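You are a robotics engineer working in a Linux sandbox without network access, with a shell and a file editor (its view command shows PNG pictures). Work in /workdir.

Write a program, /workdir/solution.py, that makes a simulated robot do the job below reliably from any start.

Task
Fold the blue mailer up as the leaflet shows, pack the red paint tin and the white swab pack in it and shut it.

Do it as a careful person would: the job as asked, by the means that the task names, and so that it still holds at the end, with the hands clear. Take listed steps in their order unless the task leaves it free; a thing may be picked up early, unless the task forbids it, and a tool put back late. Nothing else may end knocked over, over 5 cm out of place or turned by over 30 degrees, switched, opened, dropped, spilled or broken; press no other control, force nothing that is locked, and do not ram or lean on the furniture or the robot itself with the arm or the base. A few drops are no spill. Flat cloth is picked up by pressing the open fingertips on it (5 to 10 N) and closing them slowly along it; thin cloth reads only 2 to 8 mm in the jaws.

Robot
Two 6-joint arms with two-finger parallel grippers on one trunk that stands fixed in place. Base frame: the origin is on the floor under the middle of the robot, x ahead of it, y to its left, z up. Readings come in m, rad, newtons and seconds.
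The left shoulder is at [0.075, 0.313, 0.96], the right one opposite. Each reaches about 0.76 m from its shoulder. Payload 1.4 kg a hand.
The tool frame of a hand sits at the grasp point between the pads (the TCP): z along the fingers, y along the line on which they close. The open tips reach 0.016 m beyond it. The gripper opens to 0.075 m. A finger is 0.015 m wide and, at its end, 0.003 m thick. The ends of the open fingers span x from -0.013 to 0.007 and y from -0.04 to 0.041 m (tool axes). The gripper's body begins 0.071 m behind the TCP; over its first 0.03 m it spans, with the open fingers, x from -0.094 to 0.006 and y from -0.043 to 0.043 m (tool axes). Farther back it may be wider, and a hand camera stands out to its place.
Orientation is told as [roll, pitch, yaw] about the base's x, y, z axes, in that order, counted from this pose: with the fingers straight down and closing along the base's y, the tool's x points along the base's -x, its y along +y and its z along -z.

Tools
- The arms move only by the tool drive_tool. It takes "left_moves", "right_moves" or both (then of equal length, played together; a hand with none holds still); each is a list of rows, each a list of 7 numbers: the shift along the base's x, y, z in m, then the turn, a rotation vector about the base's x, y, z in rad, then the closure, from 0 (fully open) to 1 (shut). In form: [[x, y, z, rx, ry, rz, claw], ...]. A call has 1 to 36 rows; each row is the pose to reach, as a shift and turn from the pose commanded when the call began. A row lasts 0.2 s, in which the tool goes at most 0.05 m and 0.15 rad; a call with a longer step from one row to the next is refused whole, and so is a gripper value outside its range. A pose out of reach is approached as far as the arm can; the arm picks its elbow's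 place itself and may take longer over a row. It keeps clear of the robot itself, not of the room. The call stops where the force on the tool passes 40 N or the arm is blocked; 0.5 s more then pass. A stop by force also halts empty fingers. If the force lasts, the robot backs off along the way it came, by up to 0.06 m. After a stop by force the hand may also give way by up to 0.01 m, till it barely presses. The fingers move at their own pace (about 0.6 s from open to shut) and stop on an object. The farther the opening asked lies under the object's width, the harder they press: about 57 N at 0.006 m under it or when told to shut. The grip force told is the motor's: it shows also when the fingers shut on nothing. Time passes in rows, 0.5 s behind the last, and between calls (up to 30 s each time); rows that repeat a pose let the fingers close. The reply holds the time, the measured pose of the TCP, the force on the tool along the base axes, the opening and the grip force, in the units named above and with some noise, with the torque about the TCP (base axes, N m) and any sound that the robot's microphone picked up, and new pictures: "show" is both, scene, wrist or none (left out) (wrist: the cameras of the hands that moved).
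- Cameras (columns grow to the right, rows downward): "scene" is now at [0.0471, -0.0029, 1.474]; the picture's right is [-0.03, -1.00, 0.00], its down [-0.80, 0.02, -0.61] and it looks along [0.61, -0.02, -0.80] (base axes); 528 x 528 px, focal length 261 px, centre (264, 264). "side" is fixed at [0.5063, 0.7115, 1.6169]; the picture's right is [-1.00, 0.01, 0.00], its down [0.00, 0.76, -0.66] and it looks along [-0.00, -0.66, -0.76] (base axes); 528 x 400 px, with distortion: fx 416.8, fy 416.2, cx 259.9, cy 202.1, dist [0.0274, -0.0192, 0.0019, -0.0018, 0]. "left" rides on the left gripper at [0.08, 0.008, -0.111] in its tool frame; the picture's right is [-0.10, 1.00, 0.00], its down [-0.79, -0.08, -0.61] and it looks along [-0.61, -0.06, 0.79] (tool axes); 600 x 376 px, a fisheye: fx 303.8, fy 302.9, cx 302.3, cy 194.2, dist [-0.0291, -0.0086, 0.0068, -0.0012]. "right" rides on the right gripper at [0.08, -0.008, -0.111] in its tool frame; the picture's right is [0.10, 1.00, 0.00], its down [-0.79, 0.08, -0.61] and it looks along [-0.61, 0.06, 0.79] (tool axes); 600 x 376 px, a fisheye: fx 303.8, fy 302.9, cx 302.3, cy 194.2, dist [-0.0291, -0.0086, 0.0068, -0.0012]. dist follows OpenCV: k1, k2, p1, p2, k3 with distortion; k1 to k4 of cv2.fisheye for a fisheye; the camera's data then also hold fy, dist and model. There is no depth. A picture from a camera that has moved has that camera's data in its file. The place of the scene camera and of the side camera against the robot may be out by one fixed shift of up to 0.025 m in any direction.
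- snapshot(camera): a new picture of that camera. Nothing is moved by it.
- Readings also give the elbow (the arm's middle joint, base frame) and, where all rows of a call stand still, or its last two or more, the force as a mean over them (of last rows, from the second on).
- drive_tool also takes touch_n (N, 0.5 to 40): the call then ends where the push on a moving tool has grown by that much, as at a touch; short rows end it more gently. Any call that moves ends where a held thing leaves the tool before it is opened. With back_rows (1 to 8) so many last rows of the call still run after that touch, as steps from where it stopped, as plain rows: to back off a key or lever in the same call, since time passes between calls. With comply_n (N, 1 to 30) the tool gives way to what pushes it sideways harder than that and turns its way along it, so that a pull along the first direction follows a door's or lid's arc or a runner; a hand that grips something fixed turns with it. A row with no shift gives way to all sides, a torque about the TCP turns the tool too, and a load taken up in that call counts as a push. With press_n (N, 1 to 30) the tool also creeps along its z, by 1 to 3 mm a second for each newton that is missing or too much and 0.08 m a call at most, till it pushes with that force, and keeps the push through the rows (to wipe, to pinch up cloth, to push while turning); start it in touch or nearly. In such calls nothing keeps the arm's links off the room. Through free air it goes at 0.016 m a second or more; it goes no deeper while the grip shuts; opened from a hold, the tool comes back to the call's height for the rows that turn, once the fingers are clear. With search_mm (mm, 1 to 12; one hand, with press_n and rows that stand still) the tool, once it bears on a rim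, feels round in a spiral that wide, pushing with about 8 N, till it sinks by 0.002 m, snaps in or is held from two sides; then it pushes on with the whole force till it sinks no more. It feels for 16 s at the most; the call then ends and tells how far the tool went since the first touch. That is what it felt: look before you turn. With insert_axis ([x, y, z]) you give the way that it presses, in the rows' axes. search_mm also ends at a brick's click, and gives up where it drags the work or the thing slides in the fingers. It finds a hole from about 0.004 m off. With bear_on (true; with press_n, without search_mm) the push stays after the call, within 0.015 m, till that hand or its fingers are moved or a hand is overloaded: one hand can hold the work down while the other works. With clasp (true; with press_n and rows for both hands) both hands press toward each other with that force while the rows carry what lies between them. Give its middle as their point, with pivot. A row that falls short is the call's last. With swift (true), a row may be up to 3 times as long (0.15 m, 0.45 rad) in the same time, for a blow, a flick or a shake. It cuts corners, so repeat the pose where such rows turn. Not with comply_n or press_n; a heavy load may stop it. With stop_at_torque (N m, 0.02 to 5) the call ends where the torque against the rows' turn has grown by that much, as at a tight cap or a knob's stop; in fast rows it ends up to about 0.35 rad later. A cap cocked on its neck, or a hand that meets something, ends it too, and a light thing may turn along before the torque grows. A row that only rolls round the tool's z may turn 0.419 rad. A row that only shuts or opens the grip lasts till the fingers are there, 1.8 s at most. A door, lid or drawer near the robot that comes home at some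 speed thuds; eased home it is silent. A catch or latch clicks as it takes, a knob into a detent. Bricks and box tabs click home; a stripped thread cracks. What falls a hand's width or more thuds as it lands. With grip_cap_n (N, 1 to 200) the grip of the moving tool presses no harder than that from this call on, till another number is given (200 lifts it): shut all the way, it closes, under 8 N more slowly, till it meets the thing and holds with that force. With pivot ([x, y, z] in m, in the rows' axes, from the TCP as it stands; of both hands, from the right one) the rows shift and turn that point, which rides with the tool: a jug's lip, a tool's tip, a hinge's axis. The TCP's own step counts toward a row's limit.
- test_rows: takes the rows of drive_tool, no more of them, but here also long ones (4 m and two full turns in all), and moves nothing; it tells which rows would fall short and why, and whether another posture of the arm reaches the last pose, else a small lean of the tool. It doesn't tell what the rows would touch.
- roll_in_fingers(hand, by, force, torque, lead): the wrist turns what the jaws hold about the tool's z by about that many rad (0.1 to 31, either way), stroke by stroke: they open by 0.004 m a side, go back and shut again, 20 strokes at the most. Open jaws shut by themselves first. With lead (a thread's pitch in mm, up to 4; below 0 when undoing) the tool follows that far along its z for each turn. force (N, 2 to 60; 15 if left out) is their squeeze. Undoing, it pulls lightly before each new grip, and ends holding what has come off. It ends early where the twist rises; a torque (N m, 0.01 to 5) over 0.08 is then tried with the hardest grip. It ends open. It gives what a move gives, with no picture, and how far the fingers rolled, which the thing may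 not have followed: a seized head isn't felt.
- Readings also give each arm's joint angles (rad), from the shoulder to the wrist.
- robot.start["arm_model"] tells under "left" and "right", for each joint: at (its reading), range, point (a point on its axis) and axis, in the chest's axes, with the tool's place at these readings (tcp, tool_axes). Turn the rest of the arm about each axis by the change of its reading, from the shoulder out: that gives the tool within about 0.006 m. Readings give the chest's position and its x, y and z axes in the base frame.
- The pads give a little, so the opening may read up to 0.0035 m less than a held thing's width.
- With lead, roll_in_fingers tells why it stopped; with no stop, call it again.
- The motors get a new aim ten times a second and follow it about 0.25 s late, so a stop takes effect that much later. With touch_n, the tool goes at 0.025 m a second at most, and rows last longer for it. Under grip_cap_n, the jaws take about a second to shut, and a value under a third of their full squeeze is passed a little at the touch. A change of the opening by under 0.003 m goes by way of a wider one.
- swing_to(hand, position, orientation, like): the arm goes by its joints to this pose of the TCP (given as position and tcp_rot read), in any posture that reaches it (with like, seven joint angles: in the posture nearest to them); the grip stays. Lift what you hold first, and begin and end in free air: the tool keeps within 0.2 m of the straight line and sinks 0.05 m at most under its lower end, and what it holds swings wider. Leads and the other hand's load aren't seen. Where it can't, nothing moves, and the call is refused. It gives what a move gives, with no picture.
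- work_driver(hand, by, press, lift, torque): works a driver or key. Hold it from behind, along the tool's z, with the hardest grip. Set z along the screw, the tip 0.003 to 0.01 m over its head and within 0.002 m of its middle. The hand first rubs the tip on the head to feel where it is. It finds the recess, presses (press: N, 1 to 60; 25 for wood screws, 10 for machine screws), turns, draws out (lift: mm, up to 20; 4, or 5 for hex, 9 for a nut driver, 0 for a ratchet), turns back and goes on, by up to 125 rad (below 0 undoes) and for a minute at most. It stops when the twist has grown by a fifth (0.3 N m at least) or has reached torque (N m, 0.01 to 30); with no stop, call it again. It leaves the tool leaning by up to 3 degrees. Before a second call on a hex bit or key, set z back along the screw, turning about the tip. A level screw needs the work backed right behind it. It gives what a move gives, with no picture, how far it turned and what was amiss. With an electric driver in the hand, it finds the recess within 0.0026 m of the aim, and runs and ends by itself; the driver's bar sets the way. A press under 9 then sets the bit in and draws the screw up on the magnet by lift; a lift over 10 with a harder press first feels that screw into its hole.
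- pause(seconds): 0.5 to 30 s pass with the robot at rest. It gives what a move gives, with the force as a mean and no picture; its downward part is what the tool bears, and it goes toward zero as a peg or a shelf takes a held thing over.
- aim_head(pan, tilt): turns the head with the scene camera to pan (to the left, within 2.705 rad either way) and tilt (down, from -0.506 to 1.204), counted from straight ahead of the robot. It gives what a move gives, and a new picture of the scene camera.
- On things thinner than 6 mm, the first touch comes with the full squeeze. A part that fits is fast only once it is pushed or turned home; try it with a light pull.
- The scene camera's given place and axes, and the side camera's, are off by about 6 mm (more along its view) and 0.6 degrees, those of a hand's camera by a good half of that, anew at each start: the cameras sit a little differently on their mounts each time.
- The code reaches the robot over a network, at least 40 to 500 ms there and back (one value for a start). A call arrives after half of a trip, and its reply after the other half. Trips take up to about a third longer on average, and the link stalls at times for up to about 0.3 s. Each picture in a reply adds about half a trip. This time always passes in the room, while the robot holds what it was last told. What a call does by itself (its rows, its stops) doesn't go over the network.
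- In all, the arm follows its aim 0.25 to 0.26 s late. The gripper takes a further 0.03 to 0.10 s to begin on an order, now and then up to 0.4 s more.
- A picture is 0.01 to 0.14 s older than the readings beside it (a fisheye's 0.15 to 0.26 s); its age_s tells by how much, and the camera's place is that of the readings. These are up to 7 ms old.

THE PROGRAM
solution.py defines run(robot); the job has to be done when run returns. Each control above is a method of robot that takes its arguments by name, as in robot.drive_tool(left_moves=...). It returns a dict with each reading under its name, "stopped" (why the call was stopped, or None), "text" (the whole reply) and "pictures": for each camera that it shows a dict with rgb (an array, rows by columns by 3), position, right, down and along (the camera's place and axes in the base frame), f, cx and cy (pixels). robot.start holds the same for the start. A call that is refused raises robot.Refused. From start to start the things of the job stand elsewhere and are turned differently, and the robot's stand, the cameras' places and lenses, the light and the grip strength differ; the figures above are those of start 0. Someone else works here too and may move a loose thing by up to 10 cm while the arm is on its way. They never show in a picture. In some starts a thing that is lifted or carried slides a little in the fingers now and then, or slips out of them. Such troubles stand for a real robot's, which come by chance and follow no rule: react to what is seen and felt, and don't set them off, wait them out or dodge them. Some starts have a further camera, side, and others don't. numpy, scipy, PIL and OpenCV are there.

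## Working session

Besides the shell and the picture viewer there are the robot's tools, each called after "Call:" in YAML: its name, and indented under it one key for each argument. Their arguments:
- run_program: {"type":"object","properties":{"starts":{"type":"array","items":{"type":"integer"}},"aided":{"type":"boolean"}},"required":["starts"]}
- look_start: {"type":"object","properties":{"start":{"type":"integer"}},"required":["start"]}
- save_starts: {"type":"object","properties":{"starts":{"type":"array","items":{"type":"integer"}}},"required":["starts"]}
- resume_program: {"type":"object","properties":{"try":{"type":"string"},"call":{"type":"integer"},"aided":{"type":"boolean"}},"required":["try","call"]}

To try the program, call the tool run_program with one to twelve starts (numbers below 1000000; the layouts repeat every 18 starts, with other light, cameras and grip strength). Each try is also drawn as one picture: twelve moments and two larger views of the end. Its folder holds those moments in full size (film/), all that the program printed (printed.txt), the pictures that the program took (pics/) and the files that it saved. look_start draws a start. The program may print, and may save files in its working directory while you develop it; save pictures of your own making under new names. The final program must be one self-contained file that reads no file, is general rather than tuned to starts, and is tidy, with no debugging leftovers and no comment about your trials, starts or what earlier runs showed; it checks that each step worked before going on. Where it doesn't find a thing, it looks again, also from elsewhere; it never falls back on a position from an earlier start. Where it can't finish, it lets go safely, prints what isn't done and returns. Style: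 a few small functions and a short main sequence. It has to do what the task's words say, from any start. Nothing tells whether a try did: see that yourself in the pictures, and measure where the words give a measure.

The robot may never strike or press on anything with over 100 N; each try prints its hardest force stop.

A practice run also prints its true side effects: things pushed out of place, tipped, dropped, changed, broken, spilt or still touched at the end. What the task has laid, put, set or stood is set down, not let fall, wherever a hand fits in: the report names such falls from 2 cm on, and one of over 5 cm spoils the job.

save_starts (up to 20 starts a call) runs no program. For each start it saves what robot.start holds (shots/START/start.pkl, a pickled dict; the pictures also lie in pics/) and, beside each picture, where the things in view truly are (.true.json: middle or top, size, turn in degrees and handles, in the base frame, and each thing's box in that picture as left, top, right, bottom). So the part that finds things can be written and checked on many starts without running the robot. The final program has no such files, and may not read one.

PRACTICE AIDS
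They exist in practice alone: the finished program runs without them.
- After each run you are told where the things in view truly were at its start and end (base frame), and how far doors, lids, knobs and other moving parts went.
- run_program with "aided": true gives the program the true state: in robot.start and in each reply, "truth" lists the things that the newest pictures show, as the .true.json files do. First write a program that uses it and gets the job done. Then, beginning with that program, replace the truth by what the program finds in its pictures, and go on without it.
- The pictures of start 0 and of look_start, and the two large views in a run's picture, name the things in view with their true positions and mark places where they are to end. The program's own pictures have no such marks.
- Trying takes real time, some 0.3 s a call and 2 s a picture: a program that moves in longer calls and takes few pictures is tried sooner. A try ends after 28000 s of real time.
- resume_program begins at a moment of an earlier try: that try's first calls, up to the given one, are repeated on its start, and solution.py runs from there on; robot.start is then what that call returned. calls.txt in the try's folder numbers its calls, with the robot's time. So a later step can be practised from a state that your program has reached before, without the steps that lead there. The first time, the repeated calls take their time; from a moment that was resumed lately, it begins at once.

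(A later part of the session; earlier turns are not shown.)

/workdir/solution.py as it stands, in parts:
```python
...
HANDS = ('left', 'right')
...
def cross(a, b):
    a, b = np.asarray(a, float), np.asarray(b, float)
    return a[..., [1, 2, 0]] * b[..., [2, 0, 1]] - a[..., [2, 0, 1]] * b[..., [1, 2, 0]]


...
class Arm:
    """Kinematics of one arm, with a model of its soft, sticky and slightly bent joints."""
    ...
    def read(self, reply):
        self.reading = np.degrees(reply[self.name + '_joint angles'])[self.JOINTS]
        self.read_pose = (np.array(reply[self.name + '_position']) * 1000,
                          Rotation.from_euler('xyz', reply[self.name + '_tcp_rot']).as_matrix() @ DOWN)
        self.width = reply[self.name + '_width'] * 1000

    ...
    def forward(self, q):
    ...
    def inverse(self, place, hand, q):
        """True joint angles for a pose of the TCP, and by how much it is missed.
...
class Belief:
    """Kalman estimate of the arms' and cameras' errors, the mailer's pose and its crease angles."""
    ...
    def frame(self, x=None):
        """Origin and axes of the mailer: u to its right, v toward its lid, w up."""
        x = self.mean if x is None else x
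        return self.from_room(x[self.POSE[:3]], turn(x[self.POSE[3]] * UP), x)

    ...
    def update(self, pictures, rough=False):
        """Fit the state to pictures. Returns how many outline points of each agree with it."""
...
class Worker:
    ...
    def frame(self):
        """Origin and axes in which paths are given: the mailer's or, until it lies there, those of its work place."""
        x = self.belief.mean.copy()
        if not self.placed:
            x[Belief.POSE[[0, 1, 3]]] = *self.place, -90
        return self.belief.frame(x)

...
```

```bash
cd /workdir; grep -v '^t=' runs/074_start15/out.txt | cut -c1-130 | sed -n '9,60p'; for s in 14 11 7 9; do echo "-- $s"; grep -v '^t=' runs/074_start$s/out.txt | cut -c1-110 | sed -n '/== raise_back/,/== raise_front/p' | tr '\n' '|' | sed 's/LOOK [0-9]* [lrs]* //g'; echo; done
```

```text
== raise_back_wall
SPAN 0
LOOK 74 lrs [170,146,209]0.97 [278. -50. -88.] T 273 -46 -88.0 
SPAN -6
NOW 14
NOW 32
SNAP 83 261 -62 -95.0 rw=4
LOOK 86 rs [88,198]0.97 [266. -66. -95.] T 261 -62 -95.0 
AGAIN the lid's wing is not raised
SPAN -3
LOOK 95 lrs [170,173,208]0.97 [275. -52. -89.] T 270 -48 -90.0 
SPAN -7
NOW 20
NOW 41
SNAP 105 267 -53 -89.0 rw=52
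LOOK 107 rs [89,221]0.97 [270. -53. -88.] T 265 -49 -89.0 rw=21/24
   >>  ["left hand out of reach, approached as far as the arm can: row 27 (row 27: the arm would meet the robot's body; short by 0
MISHAP a hand was stopped
LOOK 130 lrs [149,153,187]0.98 [271. -54. -88.] T 265 -49 -89.0 
SPAN -56
LOOK 141 rs [92,206]0.97 [258. -63. -87.] T 252 -58 -87.0 rw=38/38
   >>  ["left hand out of reach, approached as far as the arm can: row 24 (row 24: the arm would meet the robot's body; short by 0
MISHAP a hand was stopped
LOOK 163 lrs [148,136,158]0.98 [258. -64. -87.] T 252 -58 -87.0 rw=49/38
SPAN -2
LOOK 175 lrs [165,148,203]0.97 [273. -50. -93.] T 267 -45 -93.0 
SPAN -58
LOOK 184 rs [90,204]0.97 [260. -58. -93.] T 253 -53 -93.0 
   >>  ["left hand out of reach, approached as far as the arm can: row 23 (row 23: the arm would meet the robot's body; short by 0
MISHAP a hand was stopped
LOOK 206 lrs [169,129,167]0.97 [260. -59. -93.] T 253 -53 -93.0 rw=52/40
TROUBLE the back wall is not raised
-- 14
== raise_back_wall|SPAN -4|[218,145,177]0.97 [383. -48. -95.] T 388 -45 -95.0 |SPAN -5|[154,174,242]0.98 [380. -41. -92.] T 385 -38 -92.0 |SPAN -10|NOW 14|NOW 25|NOW 49|SNAP 134 363 -65 -96.0 rw=17|[85,252]0.97 [356. -71. -97.] T 361 -67 -97.0 |SPAN -5|[151,169,239]0.98 [376. -44. -91.] T 381 -41 -91.0 |SNAP 167 385 -38 -88.0 back=96 rw=26|SNAP 186 385 -38 -88.0 back=139 lbe=-6 lid=9 rbe=-5|[138,145,244]0.97 [379. -42. -88.] T 385 -38 -88.0 lbe=0/-1 rbe=0/-1|== raise_front_wall|
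-- 11
== raise_back_wall|SPAN -3|[174,182,209]0.97 [288. -25. -89.] T 288 -24 -89.0 |SPAN -7|NOW 13|NOW 32|SNAP 95 271 -45 -96.0 rw=2|[94,212]0.97 [272. -45. -96.] T 272 -44 -96.0 |AGAIN the lid's wing is not raised|SPAN -3|[178,175,209]0.98 [286. -27. -89.] T 287 -27 -90.0 |SPAN -7|NOW 16|NOW 32|SNAP 120 283 -30 -88.0 rw=34|[95,228]0.97 [280. -28. -89.] T 280 -27 -89.0 rw=11/14|SNAP 141 283 -24 -86.0 back=98 lid=4 rw=26|SNAP 160 282 -24 -86.0 back=140 lbe=-7 lid=10 rbe=-6|[137,137,187]0.97 [282. -26. -86.] T 282 -24 -86.0 lbe=-0/-1 rbe=0/-1|== raise_front_wall|
-- 7
== raise_back_wall|SPAN -5|[152,166,257]0.98 [316. -55. -92.] T 317 -57 -93.0 |SPAN -9|NOW 11|NOW 25|NOW 48|SNAP 108 299 -82 -98.0 rw=13|[95,229]0.97 [299. -81. -97.] T 299 -82 -98.0 |SNAP 128 302 -79 -94.0 back=96 lid=3 rw=26|SNAP 147 302 -79 -95.0 back=140 lbe=-6 lt=2 lid=10 rbe=-6|[137,132,198]0.97 [302. -79. -94.] T 302 -79 -95.0 lbe=0/-1 rbe=0/-1|== raise_front_wall|
-- 9
== raise_back_wall|SPAN -3|[150,168,223]0.98 [295.   3. -94.] T 306 -1 -94.0 |SPAN -9|NOW 16|NOW 31|SNAP 75 290 -16 -100.0 rw=6|[92,216]0.98 [ 278.  -16. -102.] T 288 -20 -102.0 |SPAN -4|[180,171,213]0.98 [294.  -3. -90.] T 306 -7 -91.0 |AGAIN the lid's wing is not raised|SPAN -9|NOW 27|NOW 50|SNAP 97 301 -29 -91.0 rw=110|[97,234]0.98 [287. -13. -90.] T 298 -17 -90.0 rw=54/55|SNAP 114 302 -12 -87.0 back=100|SNAP 132 302 -12 -87.0 back=140 lbe=-6 lid=12 rbe=-5|[138,123,187]0.98 [291.  -9. -86.] T 302 -12 -87.0 lbe=0/-1 rbe=0/-1|== raise_front_wall|
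```

```bash
cd /workdir; sed -n '/== roll_side/,$p' runs/074_start8/out.txt | cut -c1-150 | head -24; python3 dev/mon.py 074_start8 4 0.75 scene@-11:-7
```

```text
== roll_side left True
t=246.7/859 L -258,-53,48 e -1,-1,0 F -2,2,-1 w0
t=249.1/868 L -212,-43,8 e 0,-1,0 F 2,-1,3 w0 R e 1,2,0
t=251.9/882 L -207,-31,34 e 3,-1,6 F 0,2,-1 w0 R e 0,7,0
t=255.6/899 L -105,-22,109 e 2,-2,1 F 2,-1,2 w0 R e 0,3,0
t=259.9/920 L -240,-1,121 e 2,-1,1 F 0,0,1 w0 R e 1,2,-1
t=265.0/944 L -114,63,110 e -4,1,-3 F 2,-6,1 w0
SNAP 265 372 -9 -93.0 lo=37 lw=7
t=268.0/960 L -221,154,103 e -1,-2,0 F -2,8,0 w0
t=271.6/975 L -211,-43,10 e 1,-1,0 F 2,-2,1 w0
t=274.9/991 L -128,-21,107 e 3,-1,3 F 2,-4,1 w0 R e 0,2,0
t=280.3/1022 L -109,4,113 e 0,2,0 F 2,-5,2 w72 R e -1,3,0
LOOK 280 s [191]0.88 [189]0.88 [364.  -4. -92.] T 372 -9 -92.0 lfe=63/88 lw=0/3 lo=86/82 lt=-0/4 li=0/3 rfe=80/86
t=284.2/1039 L -83,38,96 e -13,28,4 F 6,-1,-5 w72 R e 1,3,0
SNAP 284 378 -16 -96.0 li=5 lo=90 lt=7
t=285.7/1047 L -85,30,76 e -11,20,3 F 3,0,-5 w72 R e 0,3,0
SNAP 286 378 -16 -96.0 back=72 lbe=95 lfe=108 lt=11
t=289.5/1062 L -95,-10,45 e -27,-10,-21 F 4,2,-2 w66 R e 2,3,0
SNAP 290 378 -15 -95.0 lfe=101
t=291.4/1072 L -98,-17,42 e -36,-12,-4 F 7,3,-9 w44 R e 4,2,0
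SNAP 291 378 -20 -96.0 lbe=100 lfe=144 li=8 lo=94 lt=16
t=293.2/1083 L -104,-10,32 e -21,-5,5 F 3,1,-6 w18 R e 3,1,0
t=294.6/1090 L -107,-10,30 e -12,-5,2 F 1,-1,-1 w0 R e 3,1,0
SNAP 295 379 -20 -96.0 back=67 lbe=96 lfe=117 li=12 lt=20
```

```bash
cd /workdir; cat dev/mon.py; ls runs/074_start8/pics | tail -22 | tr '\n' ' '; ls runs/074_start8/film | tr '\n' ' '; for s in 14 4 11 13; do echo "-- $s"; sed -n '/== roll_side/,$p' runs/074_start$s/out.txt | cut -c1-150 | sed -n '6,19p'; done
```

```text
#!/usr/bin/env python3
# usage: mon.py RUN cols scale names...   (names: prefix of pics, or 'all', or cam name, or a:b index slice with cam)
import sys,glob,os
from PIL import Image, ImageDraw
run=sys.argv[1]
run=sorted(glob.glob('/workdir/runs/*'))[-1] if run=='last' else glob.glob(f'/workdir/runs/{run}*')[0]
cols=int(sys.argv[2]); sc=float(sys.argv[3]); fs=[]
allf=[f for f in sorted(glob.glob(run+'/pics/*.png')) if not os.path.basename(f).startswith('000')]
for a in sys.argv[4:]:
    if a=='list': print(' '.join(os.path.basename(f)[:-4] for f in allf)); sys.exit()
    if '@' in a:
        cam,sl=a.split('@'); L=[f for f in allf if cam in os.path.basename(f)]; fs+=eval(f'L[{sl}]') if ':' in sl else [L[int(i)] for i in sl.split(',')]
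    else: fs+=[f for f in allf if a=='all' or a in os.path.basename(f)]
ims=[]
for f in fs:
    im=Image.open(f).convert('RGB'); n=os.path.basename(f)[:-4]
    if 'left' in n or 'right' in n: im=im.rotate(180).crop((60,0,540,376))
    elif 'scene' in n: im=im.crop((124,130,404,350)).resize((480,376),Image.LANCZOS)
    else: im=im.crop((120,90,440,340)).resize((480,376),Image.LANCZOS)
    im=im.resize((int(480*sc),int(376*sc)),Image.LANCZOS); ImageDraw.Draw(im).text((3,3),n,fill=(255,0,0)); ims.append(im)
w,h=ims[0].size; W=Image.new('RGB',(w*min(cols,len(ims)),h*((len(ims)+cols-1)//cols)))
for i,im in enumerate(ims): W.paste(im,(w*(i%cols),h*(i//cols)))
W.save('/workdir/pics/a.png')
157_scene.json 157_scene.png 159_scene.json 159_scene.png 161_scene.json 161_scene.png 163_scene.json 163_scene.png 165_scene.json 165_scene.png 168_scene.json 168_scene.png 170_scene.json 170_scene.png 173_scene.json 173_scene.png 175_scene.json 175_scene.png 178_scene.json 178_scene.png 180_scene.json 180_scene.png 00_0s.png 01_29s.png 02_58s.png 03_95s.png 04_128s.png 05_171s.png 06_201s.png 07_240s.png 08_284s.png 09_295s.png 10_302s.png 11_314s.png -- 14
t=327.8/1043 R e 1,1,0 L -241,0,121 e 0,1,1 F 2,-4,2 w0
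t=333.2/1068 L -112,60,109 e -2,-2,-4 F 1,-4,0 w0
SNAP 333 402 -42 -92.0 lo=40 lw=5 lid=3
t=336.8/1082 L -220,155,104 e 0,-1,0 F -1,6,1 w0
t=340.8/1095 L -213,-43,11 e -1,-1,1 F 0,-2,1 w0
t=344.3/1109 R e 0,1,0 L -127,-21,103 e 3,-1,0 F 1,-4,1 w0
t=349.9/1141 R e 0,1,0 L -110,3,112 e -1,1,-2 F 1,-5,2 w72
LOOK 350 s [206]0.90 [204]0.90 [397. -45. -92.] T 402 -42 -92.0 front=88/83 lid=-0/1 lfe=70/88 lw=-0/3 lo=87/84 lt=0/3 li=0/3 rfe=81/88
t=354.2/1159 R e 1,1,0 L -84,40,100 e -14,30,8 F 7,-2,-6 w72
SNAP 354 407 -46 -95.0 li=5 lo=90 lt=7
t=356.5/1172 R e 2,2,0 L -85,33,79 e -10,23,6 F 3,-1,-4 w72
SNAP 356 407 -46 -95.0 back=73 lbe=98 lfe=116 lo=93 lt=11
t=360.9/1192 R e 3,2,0 L -96,-11,42 e -28,-11,-24 F 5,2,0 w66
SNAP 361 406 -46 -94.0 lbe=95 lfe=106 lt=9
-- 4
t=242.7/818 L -243,-1,118 e -1,-1,-2 F -1,-1,1 w0 R e 1,2,0
t=247.8/841 L -111,62,108 e -1,0,-5 F 0,-5,1 w0
SNAP 248 354 -98 -92.0 lo=38 lw=5 lid=3
t=250.8/858 L -221,156,104 e -1,1,1 F -2,5,0 w0
t=254.4/872 L -213,-44,9 e -1,-2,-1 F 2,-1,0 w0
t=257.7/885 L -128,-20,106 e 3,0,2 F 1,0,2 w0 R e -1,1,0
t=263.1/914 L -110,4,111 e -1,2,-2 F 2,-4,1 w72 R e 0,2,0
LOOK 263 s [212]0.89 [212]0.89 [363. -94. -91.] T 354 -98 -92.0 lfe=76/88 lw=0/3 lo=87/83 lt=0/4 li=-0/3 rfe=75/88
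t=267.1/936 L -84,42,100 e -14,32,8 F 4,-2,-5 w72 R e 1,1,0
SNAP 267 360 -104 -95.0 li=6 lo=90 lt=7
t=268.8/945 L -83,35,81 e -9,25,8 F 2,-2,-7 w72 R e 1,1,0
SNAP 269 360 -104 -95.0 lbe=95 lfe=108 li=8 lt=12
t=272.7/968 L -100,-16,38 e -32,-16,-28 F 7,3,-1 w66 R e 2,2,0
SNAP 273 359 -103 -95.0 back=67 lbe=91 lfe=92 lt=9
-- 11
t=323.2/1103 L -242,-1,118 e -1,-1,-2 F 1,1,2 w0 R e 0,3,1
t=328.6/1125 L -115,63,107 e -5,1,-6 F 2,-5,1 w0
SNAP 329 365 -28 -92.0 lo=38 lw=7 lid=3
t=332.5/1140 L -220,154,104 e 0,-1,1 F -2,6,0 w0
t=336.4/1154 L -213,-44,9 e -1,-2,-1 F 2,-2,2 w0
t=340.1/1165 L -128,-20,106 e 3,0,2 F 1,-1,0 w0 R e -1,2,1
t=345.8/1187 L -111,3,112 e -2,2,-1 F 2,-4,1 w72 R e 0,3,1
LOOK 346 s [212]0.91 [215]0.91 [365. -27. -91.] T 365 -28 -92.0 back=86/85 lfe=64/93 lw=0/3 lo=85/82 lt=0/4 li=-0/3 rfe=80/92
t=350.3/1206 L -84,38,95 e -14,28,3 F 6,-3,-5 w72 R e 0,1,1
SNAP 350 371 -33 -95.0 li=6 lo=91 lt=7
t=352.6/1218 L -85,31,76 e -11,21,3 F 4,-1,-7 w72 R e 0,2,0
SNAP 353 371 -33 -95.0 back=74 lbe=99 lfe=125 lt=12
t=357.2/1243 L -96,-13,42 e -28,-13,-24 F 4,3,-1 w65 R e 1,3,1
SNAP 357 370 -32 -94.0 lbe=94 lfe=105 lt=8
-- 13
t=274.0/899 R e 1,2,0 L -240,-3,119 e 1,-3,-1 F -1,0,2 w0
t=279.3/920 L -111,61,110 e -1,-1,-4 F -1,-6,0 w0
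SNAP 279 384 -53 -92.0 lo=38 lw=5 lid=3
t=282.7/936 L -220,154,103 e 0,-1,-1 F 0,4,0 w0
t=286.5/951 L -211,-44,10 e 1,-2,0 F 0,-1,1 w0
t=289.9/968 R e 0,1,0 L -127,-21,104 e 3,-1,0 F 1,-2,1 w0
t=295.5/999 R e 1,2,0 L -111,3,110 e -2,1,-3 F 1,-4,2 w72
LOOK 296 s [202]0.91 [208]0.91 [384. -50. -91.] T 384 -52 -92.0 front=88/83 lid=-0/1 lfe=65/88 lw=-0/3 lo=85/82 lt=-0/3 li=0/3
t=299.9/1020 R e 0,2,0 L -84,42,99 e -14,32,8 F 7,-2,-6 w72
SNAP 300 389 -59 -94.0 lfe=90 li=6 lo=90 lt=7
t=301.9/1029 R e 2,2,0 L -84,32,78 e -10,22,5 F 4,-3,-6 w71
SNAP 302 388 -59 -94.0 back=73 lbe=99 lfe=116 lo=93 lt=11
t=306.3/1047 R e 2,2,0 L -96,-14,40 e -28,-14,-26 F 5,3,-2 w66
SNAP 306 388 -59 -93.0 lbe=94 lfe=103 lt=8
```

```bash
cd /workdir; python3 dev/mon.py 074_start11 1 1 list | tr ' ' '\n' | tail -14 | tr '\n' ' '; python3 dev/mon.py 074_start11 3 1.0 scene@-11:-5; ls runs/074_start11/film; sed -n '/== roll_side/,$p' runs/074_start11/out.txt | head -1; tail -32 runs/074_start11/calls.txt | head -20 | cut -c1-60 | tr '\n' ';'
```

```text
157_left 158_scene 167_scene 172_scene 174_scene 176_scene 178_scene 180_scene 183_scene 185_scene 188_scene 190_scene 193_scene 195_scene 00_0s.png
01_33s.png
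02_72s.png
03_98s.png
04_141s.png
05_203s.png
06_253s.png
07_296s.png
08_346s.png
09_358s.png
10_372s.png
11_390s.png
== roll_side left True
137 328.6 s drive_tool;138 329.1 s snapshot;139 332.5 s drive_tool;140 336.4 s drive_tool;141 340.1 s drive_tool;142 345.8 s drive_tool;143 346.2 s snapshot;144 350.3 s drive_tool;145 350.7 s snapshot;146 352.6 s drive_tool;147 353.1 s snapshot;148 357.2 s drive_tool;149 357.6 s snapshot;150 360.0 s drive_tool;151 360.4 s snapshot;152 362.6 s drive_tool;153 364.3 s drive_tool;154 364.8 s snapshot;155 367.3 s drive_tool;156 367.7 s snapshot;
```

View /workdir/pics/a.png

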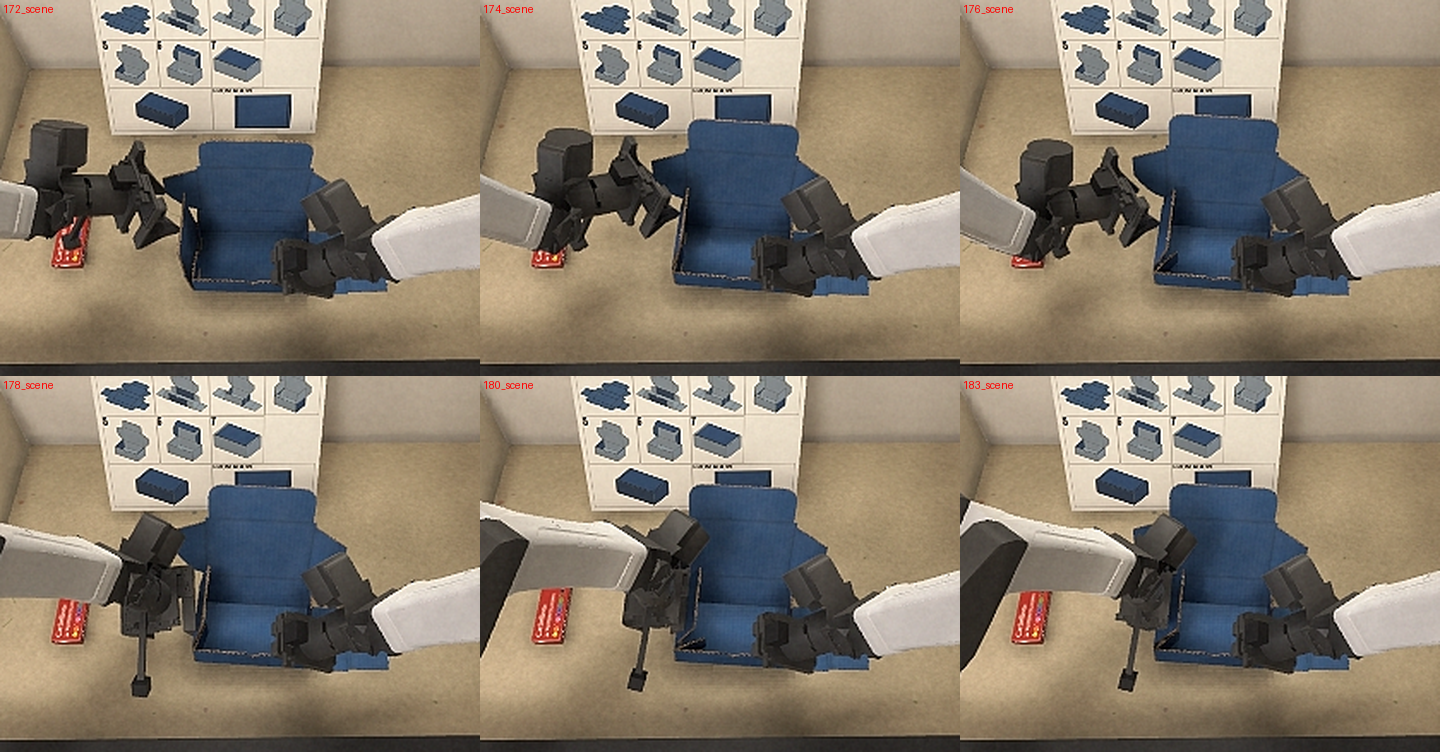

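```bash
cd /workdir; cat > /tmp/c1.py <<'EOF'
import pickle,re,numpy as np,os
os.chdir('/tmp'); src=open('/workdir/solution.py').read(); G={}; exec(src,G); globals().update({k:v for k,v in G.items() if k!='__name__'})
def states(run):
    st={}; f=open(f'/workdir/runs/{run}/states.pkl','rb')
    try:
        while 1: st.update(pickle.load(f))
    except EOFError: pass
    return st
def load(st,t):
    d=pickle.loads(st[min(st,key=lambda x:abs(x-t))]); A={}
    for h in HANDS: A[h]=Arm.__new__(Arm); A[h].__dict__.update(d[h])
    b=Belief(); b.mean,b.cov=d['B']; return A,b
def comp(a,fr,q=None,at=None):
    p,rot,pts,ax=a.forward(a.goal if q is None else q); J=np.cross(ax,p+rot@(a.at if at is None else at)-pts).T/1000
    return fr.T@J@np.diag(np.radians(1/a.STIFFNESS+a.FLEX))@J.T@fr*1000, J
if __name__=='__main__':
  st=states('074_start11')
  for t in (345.8,350.3,352.6):
    A,b=load(st,t); a=A['left']; fr=b.frame()[1]; C,J=comp(a,fr); print(t,C.round(1).tolist())
    aimq=a.inverse(*a.aim,a.goal)[0]; tau=(aimq-a.reading)*a.STIFFNESS
    print(' dq',(aimq-a.reading).round(1),'F',(np.linalg.lstsq(J.T,tau,rcond=None)[0]@fr).round(1),'q',a.reading.round())
EOF
python3 /tmp/c1.py; grep -v '^t=' runs/059*/out.txt | cut -c1-100 | head -12; grep '^t=' runs/059*/out.txt | cut -c1-120 | sed -n '1,16p'
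```

```text
345.8 [[3.2, -1.5, 1.9], [-1.5, 6.8, 2.5], [1.9, 2.5, 5.1]]
 dq [ 0.6 -0.9  0.6 -0.9 -0.6  0.7] F [-0.6 -3.3  3.1] q [ 16.  12. 139. -19.  45. -43.]
350.3 [[3.3, -1.4, 2.2], [-1.4, 7.2, 2.8], [2.2, 2.8, 5.7]]
 dq [ 2.2  1.8  1.2  3.8 -4.5  1.1] F [ 6.1 -2.3 -5.3] q [ 20.  21. 140. -40.  56. -30.]
352.6 [[3.3, -1.4, 2.2], [-1.4, 7.3, 2.9], [2.2, 2.9, 5.5]]
 dq [ 1.1  1.9  1.3  4.8 -2.  -0.2] F [ 2.7 -1.6 -5.5] q [ 20.  25. 141. -44.  54. -31.]
SNAP [0.351, 0.004] -89.0 front=86 lbe=90 lfe=90 li=100 lo=90 lt=80 rbe=90 rfe=90 ri=111 ro=90 rt=69
   >>  ['heard: click, click']
SNAP [0.351, 0.004] -89.0 ri=98 rt=82
True
LOOK ('right', 'scene') [66, 210] [357.9   4.1 741.4 -88.5] true [0.351, 0.004, 0.741] -89.0 front=8
t=364.4 R 80,-4,30 e -3,1,3 F 1,-1,-4 w20 L e 1,1,-1
t=366.1 R 94,-4,31 e 0,0,2 F 4,-3,-1 w9 L e 1,1,-1
t=369.7 R 94,-3,24 e -1,2,10 F -1,3,-16 w9 L e 0,1,-2
t=372.4 R 87,-6,23 e 2,-2,-2 F -1,1,1 w18 L e 0,1,-1
t=376.7 R 207,1,110 e 2,1,0 F 1,-2,0 w0 L e 0,0,-1
```

```bash
cd /workdir; cut -c1-130 runs/058*/out.txt | tail -32 | head -22; echo; sed -n '/== roll/,$p' runs/073_start8/out.txt | cut -c1-120 | sed -n '12,26p'
```

```text
t=346.1 L e -4,-3,-3 R 214,-43,6 e 2,-1,-2 F -2,-1,2 w0
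t=349.3 L e -1,6,-1 R 210,-30,31 e 0,0,3 F 0,1,0 w0
TRACK [357.8   3.3 741.4 -89.6]
t=353.3 R 106,-13,117 e -1,-3,1 F -2,4,2 w66 L e -1,1,-1
TRACK [359.7   4.4 741.4 -89.3]
SNAP [0.351, 0.005] -88.0 front=86 lbe=90 lfe=90 li=100 lo=90 lt=80 rbe=90 rfe=88 ri=5 ro=82 rt=6 rw=13
t=357.6 R 59,-5,93 e -6,-5,0 F -1,3,-3 w66 L e 0,0,-1
TRACK [360.5   4.3 741.4 -89.2]
t=360.0 R 64,-3,68 e -3,-3,2 F 0,4,-7 w66 L e -1,0,-2
TRACK [361.    5.4 741.4 -89. ]
t=362.2 R 67,-4,42 e 5,1,-4 F 1,0,-2 w44 L e 0,0,-1
SNAP [0.351, 0.004] -89.0 ri=61 ro=88 rt=82
t=365.8 R 81,-5,42 e -2,-1,-3 F 4,-4,-1 w21 L e 1,1,-1
SNAP [0.351, 0.004] -89.0 ri=77 ro=89 rt=85
t=369.3 R 93,-5,42 e -2,-1,-3 F 2,-3,0 w15 L e 0,1,-1
t=371.8 R 92,-5,43 e -3,0,19 F -2,5,-19 w15 L e 0,1,-1
SNAP [0.351, 0.004] -89.0 ri=84
t=374.7 R 81,-5,42 e -4,0,8 F -1,2,-2 w18 L e 1,1,-1
t=376.1 R 83,-5,43 e -2,-1,-2 F 2,-1,0 w18 L e 1,1,-1
t=378.1 R 92,-5,44 e -2,0,-1 F 1,1,1 w14 L e 1,1,-1
t=380.6 R 92,-5,45 e -2,0,21 F -2,5,-22 w14 L e 1,1,-1
SNAP [0.351, 0.004] -89.0 ri=90 ro=90 rt=78

t=264.3 R e 1,1,-1 L -106,-15,117 e 2,-5,2 F 0,-2,1 w66
TRACK [362.9  -5.4 738.2 -92.5]
SNAP [0.37, -0.007] -93.0 lfe=89 li=4 lo=85 lt=4 lw=2
t=267.8 R e 0,1,0 L -57,-8,92 e 9,-8,-1 F 1,2,-2 w66
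TRACK [363.9  -5.5 738.2 -92.8]
t=269.7 R e 0,1,-1 L -63,-7,63 e 4,-7,-3 F -2,3,-4 w66
TRACK [365.   -6.1 738.2 -93. ]
t=271.3 R e 1,0,-1 L -60,-6,53 e 2,-1,7 F 1,4,-7 w44
SNAP [0.37, -0.007] -93.0 back=64 lbe=89 li=90 lo=88 lt=32
t=273.1 R e 0,0,-1 L -76,-4,49 e 7,1,22 F 1,3,-17 w33
t=274.5 R e 0,0,-1 L -85,-4,50 e 10,1,21 F 1,2,-13 w33
SNAP [0.371, -0.008] -93.0 li=110 lo=90 lt=19
t=276.7 R e 0,0,-1 L -84,-5,46 e 11,0,32 F 4,8,-32 w35
SNAP [0.371, -0.008] -93.0 lbe=92 li=105
t=278.6 R e 0,0,-1 L -75,-4,51 e 10,1,27 F 4,7,-14 w35
```

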